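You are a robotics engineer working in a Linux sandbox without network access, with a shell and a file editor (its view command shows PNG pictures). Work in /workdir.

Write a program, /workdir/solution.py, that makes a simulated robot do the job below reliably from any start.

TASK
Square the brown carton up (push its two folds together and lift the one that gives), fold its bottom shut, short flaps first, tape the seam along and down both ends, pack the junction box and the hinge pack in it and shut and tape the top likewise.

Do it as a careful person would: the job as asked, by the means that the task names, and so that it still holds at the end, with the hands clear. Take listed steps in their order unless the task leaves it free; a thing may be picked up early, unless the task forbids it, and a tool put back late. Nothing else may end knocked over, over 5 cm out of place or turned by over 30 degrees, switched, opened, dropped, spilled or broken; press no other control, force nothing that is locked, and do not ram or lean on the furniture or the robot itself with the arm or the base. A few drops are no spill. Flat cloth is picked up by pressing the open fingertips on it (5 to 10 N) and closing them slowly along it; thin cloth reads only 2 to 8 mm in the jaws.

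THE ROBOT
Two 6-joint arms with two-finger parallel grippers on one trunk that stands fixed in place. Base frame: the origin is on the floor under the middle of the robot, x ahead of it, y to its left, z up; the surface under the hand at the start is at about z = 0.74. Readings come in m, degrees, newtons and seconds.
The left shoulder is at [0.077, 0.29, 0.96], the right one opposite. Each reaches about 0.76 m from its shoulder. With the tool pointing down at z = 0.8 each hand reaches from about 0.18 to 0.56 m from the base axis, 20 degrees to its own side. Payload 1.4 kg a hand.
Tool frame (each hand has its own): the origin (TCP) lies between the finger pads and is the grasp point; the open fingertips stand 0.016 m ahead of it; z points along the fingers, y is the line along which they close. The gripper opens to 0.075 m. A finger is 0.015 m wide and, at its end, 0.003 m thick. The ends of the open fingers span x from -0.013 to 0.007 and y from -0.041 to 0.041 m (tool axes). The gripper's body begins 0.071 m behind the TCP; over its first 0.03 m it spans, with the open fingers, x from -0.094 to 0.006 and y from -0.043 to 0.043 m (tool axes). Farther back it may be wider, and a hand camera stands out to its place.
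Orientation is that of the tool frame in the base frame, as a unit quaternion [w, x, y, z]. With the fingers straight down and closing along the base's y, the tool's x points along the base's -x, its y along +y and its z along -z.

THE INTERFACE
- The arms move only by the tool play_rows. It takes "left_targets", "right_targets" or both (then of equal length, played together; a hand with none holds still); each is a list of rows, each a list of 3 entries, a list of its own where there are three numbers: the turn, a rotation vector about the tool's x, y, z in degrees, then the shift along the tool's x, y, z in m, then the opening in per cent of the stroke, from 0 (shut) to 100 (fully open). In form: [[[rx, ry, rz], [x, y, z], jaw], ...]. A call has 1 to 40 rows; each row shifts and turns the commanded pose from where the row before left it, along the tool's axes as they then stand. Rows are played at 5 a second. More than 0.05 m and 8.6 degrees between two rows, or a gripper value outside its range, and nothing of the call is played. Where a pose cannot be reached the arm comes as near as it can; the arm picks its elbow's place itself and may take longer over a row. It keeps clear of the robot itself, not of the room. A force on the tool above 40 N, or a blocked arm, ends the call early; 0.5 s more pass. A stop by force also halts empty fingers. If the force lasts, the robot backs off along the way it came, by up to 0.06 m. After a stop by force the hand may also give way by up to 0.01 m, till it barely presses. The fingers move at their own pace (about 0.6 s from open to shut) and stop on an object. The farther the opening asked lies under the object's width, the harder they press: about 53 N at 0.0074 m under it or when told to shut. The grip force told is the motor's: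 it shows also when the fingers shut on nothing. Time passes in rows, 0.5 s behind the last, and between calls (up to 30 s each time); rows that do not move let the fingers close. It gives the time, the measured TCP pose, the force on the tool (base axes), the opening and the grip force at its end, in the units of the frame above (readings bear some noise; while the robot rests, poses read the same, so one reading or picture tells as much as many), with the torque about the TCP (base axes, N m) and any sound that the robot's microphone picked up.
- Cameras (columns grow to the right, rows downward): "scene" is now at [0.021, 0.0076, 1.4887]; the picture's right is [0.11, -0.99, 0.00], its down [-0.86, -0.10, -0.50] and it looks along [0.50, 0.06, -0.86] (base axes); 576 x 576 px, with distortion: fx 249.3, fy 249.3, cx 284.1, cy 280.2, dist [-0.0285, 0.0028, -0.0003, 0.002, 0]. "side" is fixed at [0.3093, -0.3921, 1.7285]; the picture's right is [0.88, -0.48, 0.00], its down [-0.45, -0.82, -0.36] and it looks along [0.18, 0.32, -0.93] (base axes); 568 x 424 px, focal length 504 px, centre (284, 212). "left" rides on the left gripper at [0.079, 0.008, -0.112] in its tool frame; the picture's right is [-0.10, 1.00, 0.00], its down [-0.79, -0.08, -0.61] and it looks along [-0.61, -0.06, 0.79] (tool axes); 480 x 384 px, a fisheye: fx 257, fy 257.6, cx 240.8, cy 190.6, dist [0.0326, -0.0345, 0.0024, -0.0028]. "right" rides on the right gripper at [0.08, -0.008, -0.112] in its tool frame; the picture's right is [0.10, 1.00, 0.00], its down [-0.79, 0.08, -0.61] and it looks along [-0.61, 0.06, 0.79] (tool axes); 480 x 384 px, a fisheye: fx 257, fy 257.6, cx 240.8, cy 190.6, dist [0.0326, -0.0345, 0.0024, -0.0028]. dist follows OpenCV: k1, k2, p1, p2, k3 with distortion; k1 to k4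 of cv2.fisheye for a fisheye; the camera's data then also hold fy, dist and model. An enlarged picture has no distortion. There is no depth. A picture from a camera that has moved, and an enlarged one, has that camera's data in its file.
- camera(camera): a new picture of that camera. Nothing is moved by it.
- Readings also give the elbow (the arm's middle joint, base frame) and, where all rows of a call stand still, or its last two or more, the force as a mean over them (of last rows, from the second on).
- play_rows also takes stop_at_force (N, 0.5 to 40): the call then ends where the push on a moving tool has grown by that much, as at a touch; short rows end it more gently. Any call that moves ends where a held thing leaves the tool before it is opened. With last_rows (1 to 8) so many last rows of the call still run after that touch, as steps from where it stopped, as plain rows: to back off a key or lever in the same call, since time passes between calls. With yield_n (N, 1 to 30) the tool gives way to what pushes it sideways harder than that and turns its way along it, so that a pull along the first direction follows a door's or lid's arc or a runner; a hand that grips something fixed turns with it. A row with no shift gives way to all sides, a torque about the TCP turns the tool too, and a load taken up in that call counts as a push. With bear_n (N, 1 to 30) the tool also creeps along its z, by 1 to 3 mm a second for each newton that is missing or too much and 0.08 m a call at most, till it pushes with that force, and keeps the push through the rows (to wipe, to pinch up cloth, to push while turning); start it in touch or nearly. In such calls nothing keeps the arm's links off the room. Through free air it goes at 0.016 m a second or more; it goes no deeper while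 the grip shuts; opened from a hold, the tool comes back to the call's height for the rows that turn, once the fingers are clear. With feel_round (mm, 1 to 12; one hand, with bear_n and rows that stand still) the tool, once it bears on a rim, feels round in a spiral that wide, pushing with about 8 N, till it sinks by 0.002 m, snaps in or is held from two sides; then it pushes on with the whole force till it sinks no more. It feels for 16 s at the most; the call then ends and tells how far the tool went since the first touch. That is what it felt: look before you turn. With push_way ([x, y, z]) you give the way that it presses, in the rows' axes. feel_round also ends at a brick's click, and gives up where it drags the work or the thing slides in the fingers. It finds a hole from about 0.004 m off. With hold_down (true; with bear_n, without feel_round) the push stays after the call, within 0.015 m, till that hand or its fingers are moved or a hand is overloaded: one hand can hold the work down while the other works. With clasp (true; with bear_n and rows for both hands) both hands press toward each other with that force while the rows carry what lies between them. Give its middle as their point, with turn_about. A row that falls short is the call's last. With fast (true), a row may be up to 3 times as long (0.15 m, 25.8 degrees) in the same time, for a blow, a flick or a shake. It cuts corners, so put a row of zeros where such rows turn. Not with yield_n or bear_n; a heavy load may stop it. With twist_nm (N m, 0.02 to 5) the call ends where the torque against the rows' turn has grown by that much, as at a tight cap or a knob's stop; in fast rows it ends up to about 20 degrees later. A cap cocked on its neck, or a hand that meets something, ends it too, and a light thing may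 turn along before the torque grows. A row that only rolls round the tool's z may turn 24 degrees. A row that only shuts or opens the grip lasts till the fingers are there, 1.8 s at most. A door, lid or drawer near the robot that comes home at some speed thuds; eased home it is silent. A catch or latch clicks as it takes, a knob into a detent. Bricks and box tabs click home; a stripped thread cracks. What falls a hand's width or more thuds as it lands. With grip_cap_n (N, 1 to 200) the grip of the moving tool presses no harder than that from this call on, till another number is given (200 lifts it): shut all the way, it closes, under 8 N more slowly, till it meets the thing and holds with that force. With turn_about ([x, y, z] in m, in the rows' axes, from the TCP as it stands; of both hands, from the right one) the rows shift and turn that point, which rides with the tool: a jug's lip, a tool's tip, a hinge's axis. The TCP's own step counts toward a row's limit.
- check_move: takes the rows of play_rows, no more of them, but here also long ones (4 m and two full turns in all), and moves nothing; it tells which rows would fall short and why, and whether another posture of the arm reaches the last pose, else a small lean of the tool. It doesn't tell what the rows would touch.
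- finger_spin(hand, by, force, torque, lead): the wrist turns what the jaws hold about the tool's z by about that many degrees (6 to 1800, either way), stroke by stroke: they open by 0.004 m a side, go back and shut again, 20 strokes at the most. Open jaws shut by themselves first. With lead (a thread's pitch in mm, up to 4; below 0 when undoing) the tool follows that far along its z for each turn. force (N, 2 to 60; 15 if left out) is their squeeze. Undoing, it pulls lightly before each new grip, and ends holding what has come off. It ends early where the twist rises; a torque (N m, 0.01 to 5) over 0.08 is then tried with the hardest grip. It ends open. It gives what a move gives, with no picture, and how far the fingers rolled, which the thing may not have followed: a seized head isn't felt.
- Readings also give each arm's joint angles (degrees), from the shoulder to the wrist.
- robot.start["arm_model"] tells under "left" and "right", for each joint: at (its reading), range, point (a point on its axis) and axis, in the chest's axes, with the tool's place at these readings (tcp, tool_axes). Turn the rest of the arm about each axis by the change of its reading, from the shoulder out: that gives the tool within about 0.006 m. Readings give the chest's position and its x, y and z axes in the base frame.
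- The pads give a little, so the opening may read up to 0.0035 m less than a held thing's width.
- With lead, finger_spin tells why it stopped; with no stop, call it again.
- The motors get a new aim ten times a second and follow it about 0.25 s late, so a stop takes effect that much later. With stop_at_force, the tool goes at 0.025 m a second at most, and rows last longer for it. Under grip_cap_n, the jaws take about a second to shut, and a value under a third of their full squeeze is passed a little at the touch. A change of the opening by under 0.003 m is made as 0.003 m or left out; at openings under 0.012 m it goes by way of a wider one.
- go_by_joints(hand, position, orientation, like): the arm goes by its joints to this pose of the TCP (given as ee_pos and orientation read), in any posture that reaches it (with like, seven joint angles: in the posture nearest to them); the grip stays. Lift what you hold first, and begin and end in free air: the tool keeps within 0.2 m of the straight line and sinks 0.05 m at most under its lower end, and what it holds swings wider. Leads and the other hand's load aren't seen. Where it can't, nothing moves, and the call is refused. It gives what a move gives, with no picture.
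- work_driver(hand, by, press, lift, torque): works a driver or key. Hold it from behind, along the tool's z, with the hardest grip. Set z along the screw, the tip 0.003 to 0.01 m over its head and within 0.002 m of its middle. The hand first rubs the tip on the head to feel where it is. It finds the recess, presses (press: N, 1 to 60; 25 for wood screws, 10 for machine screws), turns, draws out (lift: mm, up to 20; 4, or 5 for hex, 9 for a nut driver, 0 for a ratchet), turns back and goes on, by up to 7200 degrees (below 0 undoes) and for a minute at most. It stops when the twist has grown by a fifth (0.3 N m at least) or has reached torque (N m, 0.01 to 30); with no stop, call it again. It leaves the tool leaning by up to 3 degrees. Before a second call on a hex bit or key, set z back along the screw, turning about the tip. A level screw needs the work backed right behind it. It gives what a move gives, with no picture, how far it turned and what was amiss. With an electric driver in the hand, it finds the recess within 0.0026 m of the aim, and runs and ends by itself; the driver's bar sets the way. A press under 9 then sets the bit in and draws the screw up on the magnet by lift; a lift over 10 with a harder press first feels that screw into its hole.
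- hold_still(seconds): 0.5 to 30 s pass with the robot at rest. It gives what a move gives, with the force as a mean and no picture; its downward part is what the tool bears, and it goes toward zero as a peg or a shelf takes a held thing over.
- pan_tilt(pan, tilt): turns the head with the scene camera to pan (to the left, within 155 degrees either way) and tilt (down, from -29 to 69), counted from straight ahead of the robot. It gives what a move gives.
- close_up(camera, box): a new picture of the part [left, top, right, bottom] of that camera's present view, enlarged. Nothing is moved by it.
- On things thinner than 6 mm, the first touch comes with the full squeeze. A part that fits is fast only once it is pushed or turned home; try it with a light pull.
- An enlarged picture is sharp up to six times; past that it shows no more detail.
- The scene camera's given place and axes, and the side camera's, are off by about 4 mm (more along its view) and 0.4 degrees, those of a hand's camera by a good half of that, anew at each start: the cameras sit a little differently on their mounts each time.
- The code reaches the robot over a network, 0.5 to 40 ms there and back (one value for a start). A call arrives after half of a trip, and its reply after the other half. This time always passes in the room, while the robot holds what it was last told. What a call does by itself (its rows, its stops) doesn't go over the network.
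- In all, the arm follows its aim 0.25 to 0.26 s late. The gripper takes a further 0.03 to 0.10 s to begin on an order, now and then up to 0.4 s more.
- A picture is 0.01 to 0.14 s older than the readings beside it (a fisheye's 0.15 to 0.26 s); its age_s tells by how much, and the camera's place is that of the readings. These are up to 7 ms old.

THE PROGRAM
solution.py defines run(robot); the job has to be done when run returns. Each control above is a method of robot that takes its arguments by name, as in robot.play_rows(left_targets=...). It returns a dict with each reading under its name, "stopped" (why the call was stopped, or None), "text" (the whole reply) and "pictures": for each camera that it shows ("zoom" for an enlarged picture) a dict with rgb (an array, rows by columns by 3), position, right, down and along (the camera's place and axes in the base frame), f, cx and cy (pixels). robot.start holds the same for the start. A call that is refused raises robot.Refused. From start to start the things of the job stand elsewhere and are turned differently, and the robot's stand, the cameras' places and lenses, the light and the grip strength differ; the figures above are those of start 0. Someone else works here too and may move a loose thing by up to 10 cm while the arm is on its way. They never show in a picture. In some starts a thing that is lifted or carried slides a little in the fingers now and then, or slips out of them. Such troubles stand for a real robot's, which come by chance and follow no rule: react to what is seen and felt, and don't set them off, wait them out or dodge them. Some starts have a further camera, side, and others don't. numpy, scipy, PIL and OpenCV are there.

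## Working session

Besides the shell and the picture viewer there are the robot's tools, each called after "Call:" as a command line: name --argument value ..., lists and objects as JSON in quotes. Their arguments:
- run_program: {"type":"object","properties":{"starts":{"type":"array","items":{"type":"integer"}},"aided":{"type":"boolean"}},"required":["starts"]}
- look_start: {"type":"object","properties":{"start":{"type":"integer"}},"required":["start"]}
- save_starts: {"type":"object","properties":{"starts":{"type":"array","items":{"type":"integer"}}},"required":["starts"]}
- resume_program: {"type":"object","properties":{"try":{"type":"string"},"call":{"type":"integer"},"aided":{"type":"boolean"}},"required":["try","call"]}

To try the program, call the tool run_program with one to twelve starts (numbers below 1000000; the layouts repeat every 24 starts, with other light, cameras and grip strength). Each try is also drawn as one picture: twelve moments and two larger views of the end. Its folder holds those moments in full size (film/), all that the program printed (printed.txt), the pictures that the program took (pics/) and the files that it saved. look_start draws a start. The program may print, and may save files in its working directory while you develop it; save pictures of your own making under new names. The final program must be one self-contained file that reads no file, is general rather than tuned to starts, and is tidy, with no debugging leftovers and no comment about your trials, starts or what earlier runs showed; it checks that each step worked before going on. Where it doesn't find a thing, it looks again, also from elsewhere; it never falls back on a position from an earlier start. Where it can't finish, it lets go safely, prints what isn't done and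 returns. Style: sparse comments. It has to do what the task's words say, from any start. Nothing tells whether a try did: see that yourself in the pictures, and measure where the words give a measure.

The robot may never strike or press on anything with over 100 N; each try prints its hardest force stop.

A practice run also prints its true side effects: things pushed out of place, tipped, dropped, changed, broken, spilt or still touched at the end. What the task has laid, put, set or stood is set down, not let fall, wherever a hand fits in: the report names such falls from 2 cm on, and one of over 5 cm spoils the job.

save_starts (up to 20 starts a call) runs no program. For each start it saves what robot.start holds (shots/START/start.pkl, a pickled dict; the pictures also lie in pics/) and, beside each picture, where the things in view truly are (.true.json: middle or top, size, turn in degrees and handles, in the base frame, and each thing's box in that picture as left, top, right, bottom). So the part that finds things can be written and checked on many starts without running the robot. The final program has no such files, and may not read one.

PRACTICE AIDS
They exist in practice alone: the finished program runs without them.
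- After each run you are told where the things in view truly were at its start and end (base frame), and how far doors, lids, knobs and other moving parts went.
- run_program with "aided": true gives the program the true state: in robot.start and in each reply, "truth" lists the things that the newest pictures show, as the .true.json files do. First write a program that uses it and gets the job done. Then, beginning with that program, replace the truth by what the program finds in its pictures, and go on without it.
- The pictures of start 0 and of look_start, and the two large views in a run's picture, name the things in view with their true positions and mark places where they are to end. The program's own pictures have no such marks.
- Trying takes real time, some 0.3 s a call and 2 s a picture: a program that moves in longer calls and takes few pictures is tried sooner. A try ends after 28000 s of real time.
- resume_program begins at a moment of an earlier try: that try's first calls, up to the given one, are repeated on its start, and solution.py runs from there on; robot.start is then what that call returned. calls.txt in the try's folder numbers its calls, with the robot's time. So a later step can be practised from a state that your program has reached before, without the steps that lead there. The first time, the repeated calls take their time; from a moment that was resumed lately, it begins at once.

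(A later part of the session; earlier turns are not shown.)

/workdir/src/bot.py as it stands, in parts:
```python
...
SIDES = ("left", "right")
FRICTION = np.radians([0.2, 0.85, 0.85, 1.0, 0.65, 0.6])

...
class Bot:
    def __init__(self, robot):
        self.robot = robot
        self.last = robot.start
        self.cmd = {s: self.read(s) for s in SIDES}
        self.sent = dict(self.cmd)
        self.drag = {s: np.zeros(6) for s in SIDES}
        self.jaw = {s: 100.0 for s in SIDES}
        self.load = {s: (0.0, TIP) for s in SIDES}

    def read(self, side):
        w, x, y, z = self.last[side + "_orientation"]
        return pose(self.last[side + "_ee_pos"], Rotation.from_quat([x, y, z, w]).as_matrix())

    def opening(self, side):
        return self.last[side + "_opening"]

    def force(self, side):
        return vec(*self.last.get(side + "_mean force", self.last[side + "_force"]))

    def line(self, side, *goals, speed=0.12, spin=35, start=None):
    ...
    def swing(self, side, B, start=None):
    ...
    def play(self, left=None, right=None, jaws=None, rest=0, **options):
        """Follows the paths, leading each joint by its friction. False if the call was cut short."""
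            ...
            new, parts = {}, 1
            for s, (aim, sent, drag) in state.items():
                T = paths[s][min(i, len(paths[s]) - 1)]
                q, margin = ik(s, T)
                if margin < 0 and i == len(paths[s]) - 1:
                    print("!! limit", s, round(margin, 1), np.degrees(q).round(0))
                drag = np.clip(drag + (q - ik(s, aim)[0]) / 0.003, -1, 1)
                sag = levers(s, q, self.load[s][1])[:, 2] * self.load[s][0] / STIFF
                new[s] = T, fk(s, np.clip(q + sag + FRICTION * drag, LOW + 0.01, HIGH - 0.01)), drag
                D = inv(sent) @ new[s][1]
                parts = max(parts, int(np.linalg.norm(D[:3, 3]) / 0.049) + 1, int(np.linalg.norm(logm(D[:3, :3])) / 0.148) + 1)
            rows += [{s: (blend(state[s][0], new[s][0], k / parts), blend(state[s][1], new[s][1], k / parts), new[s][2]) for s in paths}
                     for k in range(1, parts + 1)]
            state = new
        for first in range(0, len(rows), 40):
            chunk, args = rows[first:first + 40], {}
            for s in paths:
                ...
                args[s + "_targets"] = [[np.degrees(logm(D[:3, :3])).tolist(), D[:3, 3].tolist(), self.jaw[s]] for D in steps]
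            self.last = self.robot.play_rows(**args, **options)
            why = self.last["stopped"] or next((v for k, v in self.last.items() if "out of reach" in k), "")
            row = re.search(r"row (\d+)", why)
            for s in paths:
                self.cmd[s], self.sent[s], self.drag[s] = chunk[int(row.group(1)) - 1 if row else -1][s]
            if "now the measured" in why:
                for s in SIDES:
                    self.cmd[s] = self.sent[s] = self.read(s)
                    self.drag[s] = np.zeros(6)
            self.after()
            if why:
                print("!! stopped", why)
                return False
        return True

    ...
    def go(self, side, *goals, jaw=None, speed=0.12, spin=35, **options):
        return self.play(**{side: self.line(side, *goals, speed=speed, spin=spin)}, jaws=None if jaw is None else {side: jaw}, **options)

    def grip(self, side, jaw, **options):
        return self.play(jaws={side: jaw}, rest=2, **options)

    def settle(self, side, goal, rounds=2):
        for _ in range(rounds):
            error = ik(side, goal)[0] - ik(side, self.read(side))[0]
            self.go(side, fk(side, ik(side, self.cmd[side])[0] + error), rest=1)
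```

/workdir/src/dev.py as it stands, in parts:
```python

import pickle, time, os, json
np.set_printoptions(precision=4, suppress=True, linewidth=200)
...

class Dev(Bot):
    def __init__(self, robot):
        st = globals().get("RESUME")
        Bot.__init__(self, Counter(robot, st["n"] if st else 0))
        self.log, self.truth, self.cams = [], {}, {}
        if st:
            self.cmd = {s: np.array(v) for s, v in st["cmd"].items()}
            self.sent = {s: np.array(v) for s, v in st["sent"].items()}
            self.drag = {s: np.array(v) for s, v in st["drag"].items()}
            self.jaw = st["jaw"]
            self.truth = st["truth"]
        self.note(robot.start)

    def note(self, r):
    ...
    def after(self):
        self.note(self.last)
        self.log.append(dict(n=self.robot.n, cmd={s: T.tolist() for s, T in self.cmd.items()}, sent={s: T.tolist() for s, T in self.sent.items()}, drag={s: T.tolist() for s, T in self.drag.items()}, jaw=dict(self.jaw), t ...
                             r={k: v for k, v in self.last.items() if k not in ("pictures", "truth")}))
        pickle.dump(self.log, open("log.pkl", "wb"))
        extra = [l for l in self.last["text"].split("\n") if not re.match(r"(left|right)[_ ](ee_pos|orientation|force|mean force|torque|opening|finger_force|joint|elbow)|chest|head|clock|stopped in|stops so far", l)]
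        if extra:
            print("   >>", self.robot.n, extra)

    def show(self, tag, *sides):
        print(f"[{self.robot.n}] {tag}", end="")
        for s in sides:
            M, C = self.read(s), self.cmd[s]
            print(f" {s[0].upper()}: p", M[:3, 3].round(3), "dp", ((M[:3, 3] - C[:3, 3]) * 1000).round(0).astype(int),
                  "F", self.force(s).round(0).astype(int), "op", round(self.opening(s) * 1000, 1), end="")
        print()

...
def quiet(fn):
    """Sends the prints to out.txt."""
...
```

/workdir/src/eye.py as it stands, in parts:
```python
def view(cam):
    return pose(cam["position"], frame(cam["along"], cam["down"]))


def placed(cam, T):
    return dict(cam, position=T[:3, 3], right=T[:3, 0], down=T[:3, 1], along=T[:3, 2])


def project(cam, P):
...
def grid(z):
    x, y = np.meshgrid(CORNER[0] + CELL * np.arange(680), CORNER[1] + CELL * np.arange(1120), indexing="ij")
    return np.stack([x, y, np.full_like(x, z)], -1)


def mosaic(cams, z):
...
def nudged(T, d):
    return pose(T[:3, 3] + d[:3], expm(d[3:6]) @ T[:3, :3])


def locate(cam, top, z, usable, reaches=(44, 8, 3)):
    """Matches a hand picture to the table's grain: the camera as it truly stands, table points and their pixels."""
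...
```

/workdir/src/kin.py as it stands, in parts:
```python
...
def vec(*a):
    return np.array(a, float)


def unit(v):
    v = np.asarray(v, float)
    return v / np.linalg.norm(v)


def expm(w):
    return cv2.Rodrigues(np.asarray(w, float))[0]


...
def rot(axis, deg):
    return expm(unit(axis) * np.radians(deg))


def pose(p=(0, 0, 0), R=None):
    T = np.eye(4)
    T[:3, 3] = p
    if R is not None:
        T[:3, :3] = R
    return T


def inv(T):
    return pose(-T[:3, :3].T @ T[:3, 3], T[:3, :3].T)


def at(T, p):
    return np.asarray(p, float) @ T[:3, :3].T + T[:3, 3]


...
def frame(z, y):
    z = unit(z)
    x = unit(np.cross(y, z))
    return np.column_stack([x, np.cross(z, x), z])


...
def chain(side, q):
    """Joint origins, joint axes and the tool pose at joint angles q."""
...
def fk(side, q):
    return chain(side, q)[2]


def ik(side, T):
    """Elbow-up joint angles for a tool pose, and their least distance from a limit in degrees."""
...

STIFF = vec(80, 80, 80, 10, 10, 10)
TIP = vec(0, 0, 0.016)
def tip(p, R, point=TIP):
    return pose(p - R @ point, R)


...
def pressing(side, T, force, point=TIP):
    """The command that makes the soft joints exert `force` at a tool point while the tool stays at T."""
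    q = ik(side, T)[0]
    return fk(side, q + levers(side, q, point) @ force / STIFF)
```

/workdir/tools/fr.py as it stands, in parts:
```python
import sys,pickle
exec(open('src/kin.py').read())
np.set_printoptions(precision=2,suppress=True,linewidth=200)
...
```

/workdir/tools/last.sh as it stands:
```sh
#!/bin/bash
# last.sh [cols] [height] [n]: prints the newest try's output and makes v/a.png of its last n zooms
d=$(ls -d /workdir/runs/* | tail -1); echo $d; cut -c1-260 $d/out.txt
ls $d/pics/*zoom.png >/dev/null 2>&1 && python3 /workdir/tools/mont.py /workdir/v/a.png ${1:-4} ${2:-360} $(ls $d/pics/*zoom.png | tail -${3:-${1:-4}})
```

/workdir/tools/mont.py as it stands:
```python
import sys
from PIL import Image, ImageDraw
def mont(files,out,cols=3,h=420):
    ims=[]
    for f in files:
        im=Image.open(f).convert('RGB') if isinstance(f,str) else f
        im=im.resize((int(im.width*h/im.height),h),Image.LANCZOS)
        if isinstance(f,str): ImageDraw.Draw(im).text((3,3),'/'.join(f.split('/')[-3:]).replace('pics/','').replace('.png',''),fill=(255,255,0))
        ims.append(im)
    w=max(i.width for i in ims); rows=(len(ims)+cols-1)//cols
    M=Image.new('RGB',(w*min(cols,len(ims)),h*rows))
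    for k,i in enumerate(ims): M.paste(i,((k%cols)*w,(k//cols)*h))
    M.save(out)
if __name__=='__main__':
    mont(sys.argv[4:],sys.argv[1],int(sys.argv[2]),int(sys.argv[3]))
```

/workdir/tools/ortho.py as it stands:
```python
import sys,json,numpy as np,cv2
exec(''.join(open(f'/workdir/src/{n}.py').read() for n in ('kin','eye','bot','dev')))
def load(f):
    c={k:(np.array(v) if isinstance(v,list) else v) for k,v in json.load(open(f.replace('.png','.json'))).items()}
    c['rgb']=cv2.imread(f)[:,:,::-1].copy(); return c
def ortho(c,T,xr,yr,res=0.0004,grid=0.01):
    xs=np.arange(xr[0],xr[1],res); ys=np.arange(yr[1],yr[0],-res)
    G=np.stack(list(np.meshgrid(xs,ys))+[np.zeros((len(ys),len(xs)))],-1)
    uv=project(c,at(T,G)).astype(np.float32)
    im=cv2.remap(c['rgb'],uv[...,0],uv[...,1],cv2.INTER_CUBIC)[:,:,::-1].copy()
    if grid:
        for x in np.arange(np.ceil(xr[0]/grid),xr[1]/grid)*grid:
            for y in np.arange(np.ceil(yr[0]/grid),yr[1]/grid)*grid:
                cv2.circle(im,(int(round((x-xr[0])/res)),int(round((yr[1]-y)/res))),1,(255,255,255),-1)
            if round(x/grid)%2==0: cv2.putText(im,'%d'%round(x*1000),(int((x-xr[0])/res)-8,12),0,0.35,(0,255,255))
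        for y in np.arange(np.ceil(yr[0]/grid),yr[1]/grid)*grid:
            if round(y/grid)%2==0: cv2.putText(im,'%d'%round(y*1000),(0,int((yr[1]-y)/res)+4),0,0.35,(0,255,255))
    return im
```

```bash
cd /workdir && python3 - <<'E'
s=open('src/kin.py').read()
s=s.replace('STIFF = vec(80, 80, 80, 10, 10, 10)','STIFF = vec(75, 75, 75, 9, 9, 9)')
s+='''

def droop(q):
    return vec(0, 0, 0, 0.018 * np.cos(q[1:4].sum()), 0, 0)


def down(yaw=0, lean=0, toward=None):
    """The tool pointing down, its camera toward the robot at yaw 0, then leaned toward a heading."""
    return rot(rot(Z, yaw if toward is None else toward) @ Y, -lean) @ rot(Z, yaw) @ frame(-Z, Y)


def arc(radius, deg):
    return radius * np.cos(np.radians(deg)), radius * np.sin(np.radians(deg))
'''
open('src/kin.py','w').write(s)
s=open('src/bot.py').read()
s=s.replace('''        self.cmd = {s: self.read(s) for s in SIDES}
        self.sent = dict(self.cmd)
''','''        self.offset = {s: np.zeros(6) for s in SIDES}
        self.cmd = {s: self.hand(s) for s in SIDES}
        self.sent = {s: self.read(s) for s in SIDES}
''')
s=s.replace('''    def opening(self''','''    def hand(self, side):
        q = ik(side, self.read(side))[0]
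        return fk(side, q + self.offset[side] + droop(q))

    def opening(self''')
s=s.replace('q + sag + FRICTION * drag','q - self.offset[s] - droop(q) + sag + FRICTION * drag')
s=s.replace('self.cmd[s] = self.sent[s] = self.read(s)','self.cmd[s], self.sent[s] = self.hand(s), self.read(s)')
s=s.replace('ik(side, self.read(side))[0]\n            self.go','ik(side, self.hand(side))[0]\n            self.go')
s=s.replace('[0.2, 0.85, 0.85, 1.0, 0.65, 0.6]','[0.3, 0.85, 0.85, 1.1, 0.75, 1.0]')
open('src/bot.py','w').write(s)
s=open('src/dev.py').read()
import re
s=re.sub(r'def down\(.*?\n\n\n','',s,flags=re.S); s=re.sub(r'def arc\(.*?\n\n\n','',s,flags=re.S)
s=s.replace('''            self.truth = st["truth"]
''','''            self.truth = st["truth"]
            self.offset, self.load = st["offset"], st["load"]
''').replace('self.log.append(dict(n=self.robot.n,','self.log.append(dict(n=self.robot.n, offset=dict(self.offset), load=dict(self.load), job=copy.deepcopy({k: v for k, v in vars(self.job).items() if k not in ("bot", "robot", "top")}) if self.job else None,')
s=s.replace('import pickle,','import copy, pickle,').replace('class Dev(Bot):','class Dev(Bot):\n    job = None\n').replace('M, C = self.read(s), self.cmd[s]','M, C = self.hand(s), self.cmd[s]')
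s+='''

WALLS = ("front", "right", "back", "left")


def cartontruth(b):
    T = b.truth
    th = [T[n]["now"] if n != "back wall" else 180 - T[n]["now"] for n in ("left wall", "right wall", "back wall") if n in b.fresh] or [getattr(b, "th", 2 if "left wall" not in T else T["left wall"]["now"])]
    b.th = th = th[0]
    names = ["brown carton"] + [w + " wall" for w in WALLS[1:]] + [w + e for e in (" bottom flap", " top flap") for w in WALLS]
    flaps = vec(*[T[n]["now"] if n in T else 0 for n in names[4:]])
    A, B = [], []
    for n, (P, half) in zip(names, boards(th, flaps)):
        if n in b.fresh:
            A.append(P[:3, 3]); B.append(T[n]["centre"])
    A, B = np.array(A), np.array(B)
    R = Rotation.align_vectors(B - B.mean(0), A - A.mean(0))[0].as_matrix()
    return pose(B.mean(0) - R @ A.mean(0), R), th, flaps


def begin(robot):
    b = Dev(robot)
    j = Job(b)
    b.job = j
    if "RESUME" in globals():
        vars(j).update(RESUME["job"])
    def st(tag, *sides):
        K, th, f = cartontruth(b)
        s = f"[{b.robot.n}] {tag} K{K[:3, 3].round(3)} ypr{Rotation.from_matrix(K[:3, :3]).as_euler('ZYX', True).round().astype(int)} th {th:.0f} FRBL {f.round().astype(int)}"
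        for h in sides:
            s += f" {h[0].upper()}{(at(inv(K) @ b.hand(h), TIP) * 1000).round().astype(int)} F{b.force(h).round().astype(int)} o{b.opening(h) * 1000:.1f}"
        print(re.sub(r"\\[ +", "[", re.sub(" +", " ", s)))
    def snap(size=0.45, cam="side", P=None):
        b.zoom(cam if cam != "side" or "side" in robot.start["pictures"] else "scene", cartontruth(b)[0][:3, 3] if P is None else P, size)
    globals().update(st=st, snap=snap)
    return b, j
'''
open('src/dev.py','w').write(s)
E
cat >> src/eye.py <<'E'


def calibrate(scene, z, shots):
    """Fits the scene camera's place, the table's height, the joints' offsets and the hand cameras' mounts to matched pictures."""
    spread = np.r_[[0.004] * 3, [0.007] * 3, 0.01, ([0.012, 0.012, 0.02, 0.05, 0.04, 0.05] + [0.002] * 3 + [0.004] * 3) * 2,
                   ([0.001] * 3 + [0.006] * 3) * len(shots)]

    def errors(x):
        out, eye = [x / spread], scene["position"] + x[:3]
        for i, (side, q, mount, cam, points, pixels) in enumerate(shots):
            arm, some = x[7 + 12 * SIDES.index(side):], slice(None, None, len(points) // 30 + 1)
            ray = (points[some] - scene["position"]) @ expm(x[3:6]).T
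            T = nudged(fk(side, q + arm[:6] + droop(q)), x[31 + 6 * i:]) @ nudged(mount, arm[6:])
            out.append((project(placed(cam, T), eye + ray * (z + x[6] - eye[2]) / ray[:, 2:]) - pixels[some]).ravel() / 0.35)
        return np.concatenate(out)

    x = least_squares(errors, np.zeros(len(spread)), x_scale=spread, loss="soft_l1", f_scale=3, max_nfev=12).x
    return placed(scene, nudged(view(scene), x)), z + x[6], dict(left=x[7:19], right=x[19:31])
E
cat > src/box.py <<'E'


LONG, SHORT, FLAP, BOARD = 0.2, 0.14, 0.0714, 0.0035
CREASES = (0.0456, 0.0418)


def boards(angle, flaps):
    """The carton's walls, bottom flaps and top flaps as (pose, half sizes); x runs along a long wall, y from bottom to top."""
    c, s = arc(SHORT, angle)
    a, b = vec(-LONG / 2, 0, -SHORT / 2), vec(LONG / 2, 0, -SHORT / 2)
    ring = [a, b, b + vec(c, 0, s), a + vec(c, 0, s), a]
    walls, lids = [], []
    for i in range(4):
        along = unit(ring[i + 1] - ring[i])
        W = pose((ring[i] + ring[i + 1]) / 2, frame(np.cross(along, Y), Y)) @ pose(-Z * BOARD / 2)
        walls.append((W, vec((LONG, SHORT)[i % 2] / 2, CREASES[i % 2], BOARD / 2)))
    for i, bend in enumerate(flaps):
        (W, half), end = walls[i % 4], 1 if i > 3 else -1
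        lids.append((W @ pose(Y * end * half[1], rot(X, end * bend)) @ pose(Y * end * FLAP / 2), vec(half[0] - 0.003, FLAP / 2, BOARD / 2)))
    return walls + lids
E
cat > src/job.py <<'E'


SIGN = {"left": 1, "right": -1}
PARK = {"left": pose((0.2, 0.47, 1.0), down(50, 10)), "right": pose((0.17, -0.5, 1.0), down(-60, 10))}
SURVEY = ((0.36, 0.27, 0.97, 60, 10, -20), (0.44, 0.2, 0.93, 10, 15, -10), (0.42, 0.14, 0.9, -20, 45, -70),
          (0.46, 0.16, 0.92, -30, 45, -25), (0.42, 0.17, 0.97, -95, 20, -40))


class Job:
    def __init__(self, bot):
        self.bot, self.robot = bot, bot.robot
        self.z = 0.74

    def move(self, jaws=None, rest=0, **goals):
        return self.bot.play(**{s: self.bot.swing(s, T) for s, T in goals.items()}, jaws=jaws, rest=rest)

    def zoom(self, point, size):
        u, v = project(self.scene, point)
        half = size / 2 * self.scene["f"] / ((point - self.scene["position"]) @ self.scene["along"])
        box = np.clip([u - half, v - half, u + half, v + half], 0, self.pixels).round().astype(int).tolist()
        cam = self.robot.close_up(camera="scene", box=box)["pictures"]["zoom"]
        return placed({k: cam[k] for k in ("rgb", "f", "cx", "cy")}, view(self.scene))

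    def survey(self):
        bot = self.bot
        self.move(**PARK)
        self.robot.pan_tilt(pan=-12, tilt=58)
        self.scene = dict(self.robot.camera(camera="scene")["pictures"]["scene"].items())
        self.pixels = len(self.scene["rgb"])
        cams = [self.scene] + [self.zoom(vec(0.52, y, self.z), 0.55) for y in (0.15, -0.45, -0.15)]
        top = mosaic(cams, self.z)
        L = at(inv(cartontruth(bot)[0]), grid(self.z))
        usable = (abs(L[..., 0] - 0.07) > 0.19) | (abs(L[..., 1]) > 0.14)
        shots = []
        for x, y, z, yaw, lean, toward in SURVEY:
            self.move(rest=1, **{s: pose((x, k * y - 0.08, z), down(k * yaw, lean, k * toward)) for s, k in SIGN.items()})
            for s in SIDES:
                cam = dict(self.robot.camera(camera=s)["pictures"][s].items())
                found = locate(cam, top, self.z, usable)
                if found:
                    shots.append((s, ik(s, bot.read(s))[0], inv(bot.read(s)) @ view(cam), cam, *found[1:]))
        self.scene, self.z, arms = calibrate(self.scene, self.z, shots)
        self.scene.pop("rgb")
        print("calib", [len(s[4]) for s in shots], "z", self.z, bot.truth["junction box"]["foot_top_z"][0], [np.degrees(a[:6]).round(1) for a in arms.values()])
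        for s in SIDES:
            bot.offset[s] = arms[s][:6]
            bot.cmd[s] = bot.hand(s)
        self.mount = {s: nudged(mount, arms[s][6:]) for s, _, mount, *_ in shots}
        self.move(**{s: pose((0.36, k * 0.2 - 0.05, 0.95), down(-k * 20, 20)) for s, k in SIGN.items()})
E
cat > tools/mk.py <<'E'
#!/usr/bin/env python3
"""mk.py exp.py [run_dir call]: builds solution.py for an experiment"""
import sys,pickle,glob
src=''.join(open(f'/workdir/src/{n}.py').read() for n in ('kin','eye','box','bot','job','dev'))
if len(sys.argv)>2:
    d=glob.glob(f'/workdir/runs/{sys.argv[2]}*')[0]
    log=pickle.load(open(d+'/log.pkl','rb')); n=int(sys.argv[3])
    e=dict([l for l in log if l['n']<=n][-1],n=n,r=None)
    src+='\nRESUME=pickle.loads(%r)\n'%pickle.dumps(e)
open('/workdir/solution.py','w').write(src+open(sys.argv[1]).read()+'\nrun=quiet(run)\n')
E
sed -i "s/('kin','eye','bot','dev')/('kin','eye','box','bot','job','dev')/" tools/ortho.py
cat > exp/e15.py <<'E'

def run(robot):
    b,j=begin(robot)
    j.survey(); st("surveyed")
    K,th,f=cartontruth(b)
    c=j.zoom(at(K,[0.07,0,-0.07]),0.42); im=c["rgb"][:,:,::-1].copy()
    for P,h in boards(th,f):
        for s in ((1,1),(1,-1),(-1,1),(-1,-1)): cv2.circle(im,tuple(project(c,at(P,h*[*s,-1])).round().astype(int)),1,(0,0,255),-1)
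    cv2.imwrite("ov.png",im)
    C=K@pose(-Z*0.0735); C=pose([*C[:2,3],j.z],C[:3,:3]); U,V=C[:3,0],C[:3,1]; yaw=np.degrees(np.arctan2(U[1],U[0]))
    RL=down(-30,45,-50); RR=down(yaw+180,28,yaw+90)
    P=lambda u,v,h,R: tip(at(C,[u,v,h]),R)
    u=0.16
    j.move(left=P(0.07,0.02,0.06,RL),right=P(u,-0.135,0.05,RR),jaws={"left":0,"right":0})
    b.play(left=b.line("left",P(0.07,0.02,0.012,RL),speed=0.06),right=b.line("right",P(u,-0.135,0.006,RR),speed=0.06),rest=2); st("table","left","right")
    b.go("left",pressing("left",b.cmd["left"],-Z*20-V*4),rest=2)
    b.go("right",P(u,-0.119,0.006,RR),speed=0.04,rest=2); st("touch","left","right")
    for grp in (((0,0,6),(5,2,7),(10,3,7),(15,4,7)),((20,5,7),(25,5,7),(30,5,7),(35,5,7),(40,5,6),(45,5,6)),((50,5,5),(55,5,5),(60,5,4),(65,5,4),(70,5,3),(75,5,3))):
        path=[]
        for a,Ft,Fr in grp:
            c,s=arc(1,a)
            path.append(pressing("right",P(u,-0.119+FLAP*(1-c),0.006+FLAP*s,RR),Ft*(s*V+c*Z)+Fr*(c*V-s*Z)))
        b.go("right",*path,speed=0.04,rest=1); st(f"a{a}","left","right")
    snap()
    b.go("right",P(u,-0.13,0.06,RR),speed=0.05,rest=2); st("off","left","right")
    snap()
E
python3 tools/mk.py exp/e15.py
```

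```text
(no output)
```

Call:
run_program --starts '[10]' --aided true

```text
start 10: the program ran to its end; ended at 4 s after 6 calls; force stops 0; side effects: none; picture: runs/029_start10/film.png
truly, at the start (base frame, m): brown carton middle [0.485, -0.015, 0.75], turned -84.0 degrees; junction box middle [0.399, 0.188, 0.769], turned -84.0 degrees; brown carton inside top [0.446, -0.019, 0.822], turned -84.0 degrees; hinge pack middle [0.544, 0.283, 0.765], turned 23.0 degrees; brown carton right bottom flap middle [0.425, -0.192, 0.753], turned to -0.0 degrees (shut 90.0, open 0.0); red tape gun middle [0.555, -0.399, 0.777], turned 6.0 degrees; brown carton back bottom flap middle [0.418, -0.162, 0.759], turned to 0.0 degrees (shut 90.0, open 0.0); brown carton back wall middle [0.499, -0.154, 0.759], turned to 178.0 degrees (shut 90.0, open 0.0)
truly, at the end (base frame, m): brown carton middle [0.485, -0.015, 0.75], turned -84.0 degrees; junction box middle [0.399, 0.188, 0.769], turned -84.0 degrees; brown carton inside top [0.446, -0.019, 0.822], turned -84.0 degrees; hinge pack middle [0.544, 0.283, 0.765], turned 23.0 degrees
truly, parts that move: brown carton right bottom flap turns from 90 (shut) to 0 (open) degrees: -0 at the start, -0 to -0 on the way, -0 at the end; brown carton back bottom flap turns from 90 (shut) to 0 (open) degrees: 0 at the start, 0 to 0 on the way, 0 at the end; brown carton back wall turns from 90 (shut) to 0 (open) degrees: 178 at the start, 178 to 178 on the way, 178 at the end
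```

```bash
cd /workdir && tools/last.sh 2 450 2; d=$(ls -d runs/*|tail -1); python3 tools/mont.py v/a.png 3 500 $d/ov.png $(ls $d/pics/*zoom.png|tail -2)
```

```text
/workdir/runs/029_start10
Traceback (most recent call last):
  File "solution.py", line 542, in run
    fn(robot)
    ~~^^^^^^^
  File "solution.py", line 604, in run
    j.survey(); st("surveyed")
    ~~~~~~~~^^
  File "solution.py", line 429, in survey
    L = at(inv(cartontruth(bot)[0]), grid(self.z))
               ~~~~~~~~~~~^^^^^
  File "solution.py", line 581, in cartontruth
    R = Rotation.align_vectors(B - B.mean(0), A - A.mean(0))[0].as_matrix()
        ~~~~~~~~~~~~~~~~~~~~~~^^^^^^^^^^^^^^^^^^^^^^^^^^^^^^
  File "scipy/spatial/transform/_rotation.pyx", line 3560, in scipy.spatial.transform._rotation.Rotation.align_vectors
ValueError: Cannot align zero length primary vectorsTraceback (most recent call last):
  File "/workdir/tools/mont.py", line 15, in <module>
    mont(sys.argv[4:],sys.argv[1],int(sys.argv[2]),int(sys.argv[3]))
    ~~~~^^^^^^^^^^^^^^^^^^^^^^^^^^^^^^^^^^^^^^^^^^^^^^^^^^^^^^^^^^^^
  File "/workdir/tools/mont.py", line 6, in mont
    im=Image.open(f).convert('RGB') if isinstance(f,str) else f
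       ~~~~~~~~~~^^^
    fp = builtins.open(filename, "rb")
FileNotFoundError: [Errno 2] No such file or directory: 'runs/029_start10/ov.png'
```

View /workdir/v/a.png

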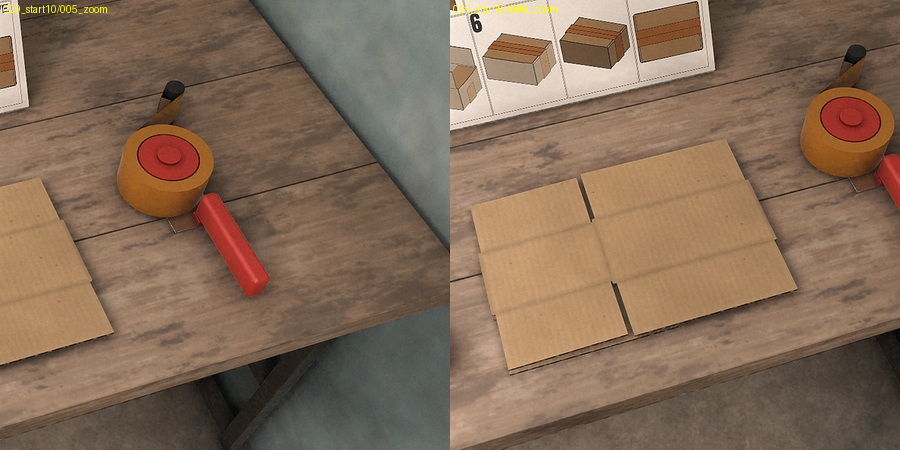

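```bash
cd /workdir && python3 - <<'E'
s=open('src/dev.py').read()
a=s.index('    A, B = np.array(A), np.array(B)'); e=s.index('def begin')
s=s[:a]+'''            if "pivot" in T[n] and "flap" in n:
                A.append(at(P, Y * FLAP / 2 * (1 if "bottom" in n else -1))); B.append(T[n]["pivot"])
    if "inside" in b.fresh:
        A.append(vec(0, -0.0397, 0)); B.append(T["inside"]["top"])
    c = T.get("brown carton") or T["inside"]
    K = T.get("K")
    if K is None:
        K = pose(T["inside"]["top"], rot(Z, c["yaw"])) @ pose(Y * 0.0397)
    if len(A) > 1:
        A, B = np.array(A), np.array(B)
        K = nudged(K, least_squares(lambda d: np.r_[(at(nudged(K, d), A) - B).ravel(), d * 0.002], np.zeros(6)).x)
    T["K"] = K
    return K, th, flaps


'''+s[e:]
open('src/dev.py','w').write(s)
E
python3 tools/mk.py exp/e15.py
```

```text
(no output)
```

Call:
run_program --starts '[10]' --aided true

```text
start 10: the program ran to its end; ended at 47 s after 34 calls; force stops 0; side effects: carton back is still touched; picture: runs/030_start10/film.png
truly, at the start (base frame, m): brown carton middle [0.485, -0.015, 0.75], turned -84.0 degrees; junction box middle [0.399, 0.188, 0.769], turned -84.0 degrees; brown carton inside top [0.446, -0.019, 0.822], turned -84.0 degrees; hinge pack middle [0.544, 0.283, 0.765], turned 23.0 degrees; brown carton right bottom flap middle [0.425, -0.192, 0.753], turned to -0.0 degrees (shut 90.0, open 0.0); red tape gun middle [0.555, -0.399, 0.777], turned 6.0 degrees; brown carton back bottom flap middle [0.418, -0.162, 0.759], turned to 0.0 degrees (shut 90.0, open 0.0); brown carton back wall middle [0.499, -0.154, 0.759], turned to 178.0 degrees (shut 90.0, open 0.0)
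truly, at the end (base frame, m): brown carton middle [0.481, -0.013, 0.75], turned -84.0 degrees; junction box middle [0.399, 0.188, 0.769], turned -84.0 degrees; brown carton inside top [0.442, -0.018, 0.822], turned -84.0 degrees; hinge pack middle [0.544, 0.283, 0.765], turned 23.0 degrees; brown carton back wall middle [0.496, -0.153, 0.759], turned to 178.0 degrees (shut 90.0, open 0.0); brown carton left wall middle [0.478, 0.016, 0.756], turned to 2.0 degrees (shut 90.0, open 0.0); brown carton front top flap middle [0.562, -0.005, 0.75], turned to 0.0 degrees (shut 90.0, open 0.0); brown carton back bottom flap middle [0.415, -0.161, 0.76], turned to -1.0 degrees (shut 90.0, open 0.0); brown carton left top flap middle [0.555, 0.025, 0.756], turned to 0.0 degrees (shut 90.0, open 0.0); brown carton back top flap middle [0.577, -0.144, 0.759], turned to 0.0 degrees (shut 90.0, open 0.0); brown carton front bottom flap middle [0.4, -0.022, 0.75], turned to 0.0 degrees (shut 90.0, open 0.0); brown carton left bottom flap middle [0.401, 0.008, 0.756], turned to 0.0 degrees (shut 90.0, open 0.0); red tape gun middle [0.555, -0.399, 0.777], turned 6.0 degrees; leaflet middle [0.829, -0.04, 0.881], turned -84.0 degrees
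truly, parts that move: brown carton right bottom flap turns from 90 (shut) to 0 (open) degrees: -0 at the start, -0 to -0 on the way, -0 at the end; brown carton back bottom flap turns from 90 (shut) to 0 (open) degrees: 0 at the start, -1 to 0 on the way, -1 at the end; brown carton back wall turns from 90 (shut) to 0 (open) degrees: 178 at the start, 178 to 178 on the way, 178 at the end; brown carton left bottom flap turns from 90 (shut) to 0 (open) degrees: 0 at the start, 0 to 0 on the way, 0 at the end; brown carton left wall turns from 90 (shut) to 0 (open) degrees: 2 at the start, 2 to 2 on the way, 2 at the end; brown carton front bottom flap turns from 90 (shut) to 0 (open) degrees: 0 at the start, 0 to 0 on the way, 0 at the end; brown carton left top flap turns from 90 (shut) to 0 (open) degrees: 0 at the start, 0 to 0 on the way, 0 at the end; brown carton front top flap turns from 90 (shut) to 0 (open) degrees: 0 at the start, 0 to 0 on the way, 0 at the end
```

```bash
cd /workdir && tools/last.sh 2 450 2; d=$(ls -d runs/*|tail -1); python3 tools/mont.py v/a.png 3 500 $d/ov.png $(ls $d/pics/*zoom.png|tail -2) 2>/dev/null
```

```text
/workdir/runs/030_start10
calib [356, 329, 234, 322, 41, 33, 57, 34, 121, 149] z 0.7488864470684793 0.748 [array([-0.7,  0.6, -0.5, -1.3, -2. , -0.8]), array([ 0.5, -0.7,  0.2, -2.3,  1.2,  0.3])]
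[22] surveyed K[0.485 -0.015 0.822] ypr[-84 0 0] th 2 FRBL [0 0 0 0 0 0 0 0]
[25] table K[0.485 -0.015 0.822] ypr[-84 0 0] th 2 FRBL [0 0 0 0 0 0 0 0] L[72 20 -56] F[0 0 2] o0.0 R[161 -138 -69] F[0 0 2] o0.0
[27] touch K[0.482 -0.013 0.822] ypr[-84 0 0] th 2 FRBL [0 0 0 0 0 0 0 0] L[65 9 -73] F[1 2 23] o0.0 R[161 -116 -68] F[-3 -1 1] o0.0
[28] a15 K[0.481 -0.013 0.822] ypr[-84 0 0] th 2 FRBL [0 0 -1 0 0 0 0 0] L[65 9 -73] F[1 3 24] o0.0 R[147 -52 0] F[0 0 -2] o0.0
[29] a45 K[0.481 -0.013 0.822] ypr[-84 0 0] th 2 FRBL [0 0 -1 0 0 0 0 0] L[65 9 -73] F[0 4 24] o0.0 R[148 -45 20] F[-1 0 -2] o0.0
[30] a75 K[0.481 -0.013 0.822] ypr[-84 0 0] th 2 FRBL [0 0 -1 0 0 0 0 0] L[65 9 -73] F[1 3 22] o0.0 R[153 -32 22] F[-4 -1 0] o0.0
[33] off K[0.481 -0.013 0.822] ypr[-84 0 0] th 2 FRBL [0 0 -1 0 0 0 0 0] L[65 9 -73] F[2 2 23] o0.0 R[163 -131 -16] F[3 1 -1] o0.0
```

View /workdir/v/a.png

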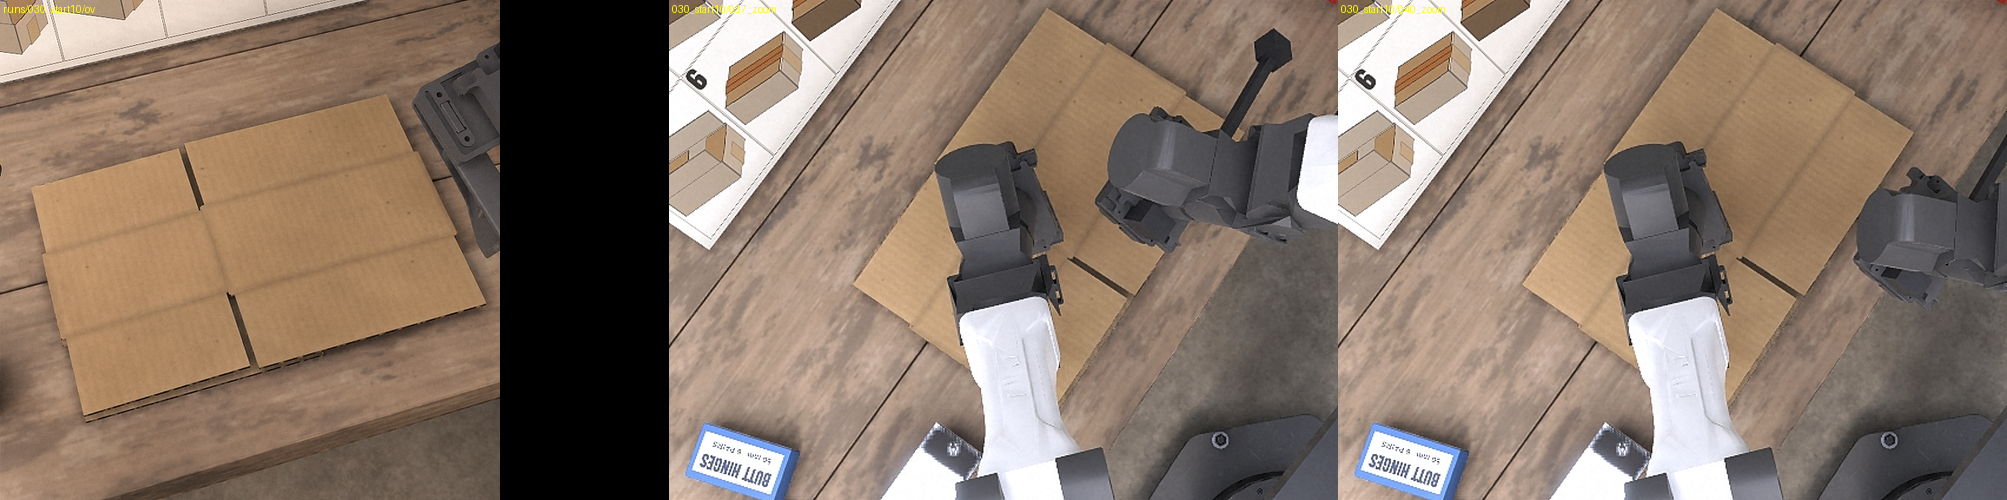

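```bash
cd /workdir && cat > exp/e16.py <<'E'

def run(robot):
    b,j=begin(robot)
    K,th,f=cartontruth(b)
    C=pose([*K[:2,3],j.z],K[:3,:3]); U,V=C[:3,0],C[:3,1]; yaw=np.degrees(np.arctan2(U[1],U[0]))
    RL=down(-30,45,-50); RR=down(yaw+180,33,yaw+90)
    P=lambda u,v,h,R,pt=TIP: tip(at(C,[u,v,h]),R,pt)
    u=0.18
    j.move(left=P(0.09,0.02,0.06,RL),right=P(u,-0.13,0.05,RR),jaws={"left":0,"right":0})
    b.play(left=b.line("left",P(0.09,0.02,0.009,RL),speed=0.06),right=b.line("right",P(u,-0.13,0.004,RR),speed=0.06),rest=2); st("table","left","right")
    b.go("left",pressing("left",b.cmd["left"],-Z*18),rest=1)
    b.go("right",P(u,-0.112,0.003,RR),speed=0.03,rest=1); st("touch","left","right")
    for grp in ((0,),(2,4,6,8,10),range(13,32,3),range(35,76,5)):
        path=[]
        for a in grp:
            c,s=arc(1,a); Ft=min(a,30)/6; Fr=np.interp(a,(30,75),(7,3))
            path.append(pressing("right",P(u,-0.116+FLAP*(1-c),0.001+(FLAP-0.005)*s,RR),Ft*(s*V+c*Z)+Fr*(c*V-s*Z)-Z))
        b.go("right",*path,speed=0.04,rest=1); st(f"a{a}","left","right")
    b.go("right",P(u,-0.075,0.062,RR),P(u,-0.13,0.04,RR),speed=0.05,rest=2); st("off","left","right")
    b.go("left",P(0.09,0.02,0.012,RL),P(0.07,0.02,0.06,RL)); st("free")
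    snap()
    K,th,f=cartontruth(b); C=pose([*K[:2,3],j.z],K[:3,:3])
    a=-f[2]; RP=down(yaw+180,45,yaw+90); c,s=arc(0.055,a); v0,h0=-0.0456-c,0.0102+s; O=np.zeros(3)
    RS=down(-30,35,-40)
    b.play(left=b.swing("left",P(-0.085,-0.02,0.05,RS)),right=b.line("right",P(u,v0-0.04,h0+0.04,RP,O)),jaws={"right":55})
    b.play(left=b.line("left",P(-0.085,-0.02,0.006,RS),speed=0.05),right=b.line("right",P(u,v0,h0,RP,O),speed=0.05),rest=1); st("around","left","right")
    b.grip("right",0,grip_cap_n=30); st("pinch","left","right")
    for a in (10,20,30,45):
        b.go("right",P(u-a*0.0003,v0,h0+0.14*np.sin(np.radians(a))-0.003,RP,O),speed=0.04,rest=1); st(f"lift{a}","left","right")
    snap(); snap(cam="scene")
E
python3 tools/mk.py exp/e16.py 030 22
```

```text
(no output)
```

Call:
resume_program --try "030_start10" --call 22 --aided true

```text
start 10: the program ran to its end; ended at 61 s after 21 calls; force stops 0; side effects: carton left is still touched; carton back bottom is still touched; picture: runs/031_start10/film.png
truly, at the start (base frame, m): brown carton middle [0.485, -0.015, 0.75], turned -84.0 degrees; junction box middle [0.399, 0.188, 0.769], turned -84.0 degrees; brown carton inside top [0.446, -0.019, 0.822], turned -84.0 degrees; hinge pack middle [0.544, 0.283, 0.765], turned 23.0 degrees; brown carton right bottom flap middle [0.425, -0.192, 0.753], turned to -0.0 degrees (shut 90.0, open 0.0); red tape gun middle [0.555, -0.399, 0.777], turned 6.0 degrees; brown carton back bottom flap middle [0.418, -0.162, 0.759], turned to 0.0 degrees (shut 90.0, open 0.0); brown carton back wall middle [0.499, -0.154, 0.759], turned to 178.0 degrees (shut 90.0, open 0.0)
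truly, at the end (base frame, m): brown carton middle [0.484, -0.026, 0.757], turned -84.0 degrees; junction box middle [0.399, 0.188, 0.769], turned -84.0 degrees; brown carton inside top [0.447, -0.027, 0.83], turned -84.0 degrees; hinge pack middle [0.544, 0.283, 0.765], turned 23.0 degrees; brown carton back bottom flap middle [0.428, -0.163, 0.836], turned to -42.1 degrees (shut 90.0, open 0.0); brown carton left wall middle [0.481, 0.009, 0.78], turned to 17.6 degrees (shut 90.0, open 0.0); brown carton right bottom flap middle [0.425, -0.199, 0.789], turned to 0.7 degrees (shut 90.0, open 0.0); brown carton left bottom flap middle [0.404, 0.0, 0.783], turned to 0.0 degrees (shut 90.0, open 0.0); brown carton front bottom flap middle [0.403, -0.035, 0.76], turned to 0.4 degrees (shut 90.0, open 0.0); brown carton back wall middle [0.499, -0.156, 0.809], turned to 162.4 degrees (shut 90.0, open 0.0); brown carton left top flap middle [0.558, 0.017, 0.778], turned to -1.3 degrees (shut 90.0, open 0.0); brown carton right wall middle [0.502, -0.192, 0.786], turned to 17.6 degrees (shut 90.0, open 0.0); brown carton front top flap middle [0.564, -0.018, 0.755], turned to 2.1 degrees (shut 90.0, open 0.0); brown carton back top flap middle [0.58, -0.148, 0.807], turned to -0.9 degrees (shut 90.0, open 0.0); brown carton right top flap middle [0.579, -0.183, 0.784], turned to 1.3 degrees (shut 90.0, open 0.0); red tape gun middle [0.555, -0.399, 0.777], turned 6.0 degrees
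truly, parts that move: brown carton right bottom flap turns from 90 (shut) to 0 (open) degrees: -0 at the start, -0 to 0.8 on the way, 0.7 at the end; brown carton back bottom flap turns from 90 (shut) to 0 (open) degrees: 0 at the start, -42.1 to 0 on the way, -42.1 at the end; brown carton back wall turns from 90 (shut) to 0 (open) degrees: 178 at the start, 162.4 to 178 on the way, 162.4 at the end; brown carton left bottom flap turns from 90 (shut) to 0 (open) degrees: 0 at the start, 0 to 0 on the way, 0 at the end; brown carton left wall turns from 90 (shut) to 0 (open) degrees: 2 at the start, 2 to 17.6 on the way, 17.6 at the end; brown carton front bottom flap turns from 90 (shut) to 0 (open) degrees: 0 at the start, 0 to 0.4 on the way, 0.4 at the end; brown carton left top flap turns from 90 (shut) to 0 (open) degrees: 0 at the start, -1.3 to 0 on the way, -1.3 at the end; brown carton front top flap turns from 90 (shut) to 0 (open) degrees: 0 at the start, 0 to 2.1 on the way, 2.1 at the end
```

```bash
cd /workdir && tools/last.sh 3 360 3
```

```text
/workdir/runs/031_start10
[24] table K[0.485 -0.015 0.822] ypr[-84 0 0] th 2 FRBL [0 0 0 0 0 0 0 0] L[93 20 -56] F[0 0 2] o0.0 R[181 -133 -71] F[0 0 2] o0.0
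[26] touch K[0.485 -0.015 0.822] ypr[-84 0 0] th 2 FRBL [0 0 0 0 0 0 0 0] L[86 13 -67] F[-2 0 22] o0.0 R[179 -111 -70] F[-2 -1 1] o0.0
[27] a0 K[0.485 -0.015 0.822] ypr[-84 0 0] th 2 FRBL [0 0 -1 0 0 0 0 0] L[86 14 -67] F[-1 1 21] o0.0 R[178 -107 -66] F[-6 1 -2] o0.0
[28] a10 K[0.485 -0.015 0.822] ypr[-83 0 0] th 2 FRBL [0 0 -9 0 0 0 0 0] L[85 13 -67] F[-1 1 21] o0.0 R[178 -106 -57] F[-4 0 -6] o0.0
[29] a31 K[0.486 -0.015 0.823] ypr[-83 0 -1] th 2 FRBL [0 0 -27 0 0 0 0 0] L[85 13 -67] F[-2 1 21] o0.0 R[178 -100 -34] F[-5 -1 -6] o0.0
[30] a75 K[0.482 -0.018 0.822] ypr[-79 0 0] th 2 FRBL [0 0 -35 0 0 0 0 0] L[85 13 -67] F[0 0 19] o0.0 R[178 -95 -26] F[-9 -3 0] o0.0
[31] off K[0.482 -0.017 0.822] ypr[-79 0 0] th 2 FRBL [0 0 -13 0 0 0 0 0] L[85 13 -67] F[-1 1 20] o0.0 R[167 -145 -33] F[2 1 -2] o0.0
[32] free K[0.482 -0.017 0.822] ypr[-79 0 0] th 2 FRBL [0 0 -13 0 0 0 0 0]
[36] around K[0.484 -0.017 0.822] ypr[-78 0 0] th 2 FRBL [0 0 -13 0 0 0 0 0] L[-87 -18 -64] F[0 1 2] o0.0 R[179 -90 -58] F[-3 0 4] o41.6
[37] pinch K[0.492 -0.017 0.823] ypr[-77 1 0] th 2 FRBL [0 1 -18 0 0 0 0 0] L[-86 -19 -64] F[0 0 2] o0.0 R[176 -93 -49] F[-3 -1 3] o8.0
[38] lift10 K[0.492 -0.018 0.824] ypr[-79 1 -1] th 2 FRBL [0 1 -37 0 1 0 0 0] L[-86 -19 -65] F[-1 0 3] o0.0 R[175 -85 -30] F[0 0 -4] o3.5
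[39] lift20 K[0.49 -0.02 0.824] ypr[-81 0 -2] th 8 FRBL [0 1 -39 0 2 0 -1 -1] L[-87 -19 -63] F[0 0 3] o0.0 R[173 -83 -13] F[2 -1 -4] o3.2
[40] lift30 K[0.488 -0.023 0.824] ypr[-83 0 -2] th 14 FRBL [0 1 -40 0 2 0 -1 -1] L[-88 -19 -63] F[-1 0 5] o0.0 R[171 -82 2] F[0 1 -4] o2.9
[41] lift45 K[0.486 -0.023 0.828] ypr[-84 -3 -2] th 18 FRBL [0 1 -42 0 2 0 -1 -1] L[-89 -19 -63] F[-2 0 5] o0.0 R[169 -80 13] F[1 2 -5] o2.9
```

View /workdir/v/a.png

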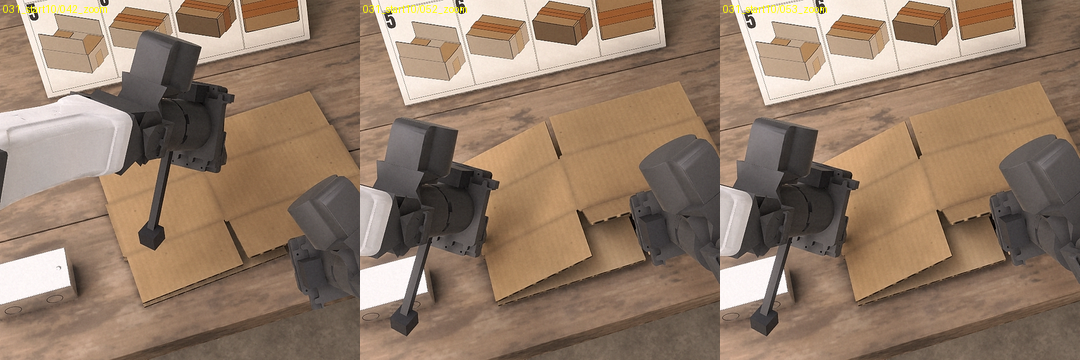

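```bash
cd /workdir && cat > exp/e17.py <<'E'

def run(robot):
    b,j=begin(robot)
    K,th,f=cartontruth(b); yaw=-84
    C=pose([*K[:2,3],j.z],rot(Z,yaw)); U,V=C[:3,0],C[:3,1]
    P=lambda u,v,h,R,pt=TIP: tip(at(C,[u,v,h]),R,pt)
    RP=down(yaw+180,45,yaw+90); O=np.zeros(3)
    p=at(inv(C)@b.hand("right"),O); u0,v0,h0=p-[0.14*np.cos(np.radians(th)),0,0.14*np.sin(np.radians(th))+0.01]; print(u0,v0,h0)
    def wr(s):
        q=ik(s,b.read(s))[0]; P_,A,T=chain(s,q); J=np.c_[np.cross(A,T[:3,3]-P_),A]; w=np.linalg.solve(J,(ik(s,b.sent[s])[0]-q-FRICTION*b.drag[s])*[80,80,80,10,10,10])
        print("      exerts",(w[:3]@C[:3,:3]).round(1),(w[3:]@C[:3,:3]).round(2))
    for a in (30,40,50,60,70,80,90,100,110,120,130):
        c,s=arc(0.14,a)
        RS=down(-30,np.interp(a,(50,110),(35,55)),np.interp(a,(50,110),(-40,-75)))
        b.play(left=b.line("left",P(-0.089+0.0003*max(0,a-50),-0.02,0.006,RS)),right=b.line("right",pressing("right",P(u0+c,v0,h0+s,RP,O),(c*Z-s*U)*25,O),speed=0.04),rest=1); st(f"lift{a}","left","right"); wr("right")
        if a in (70,130): snap()
    for a in (110,95,85,75):
        c,s=arc(0.14,a)
        b.play(left=b.line("left",P(-0.13,-0.02,0.01,RS),speed=0.04),right=b.line("right",P(u0+c,v0,h0+s,RP,O),speed=0.04),rest=1); st(f"back{a}","left","right"); wr("right")
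    b.play(right=[b.cmd["right"]],rest=30); st("wait")
    snap()
E
python3 tools/mk.py exp/e17.py 031 41
```

```text
(no output)
```

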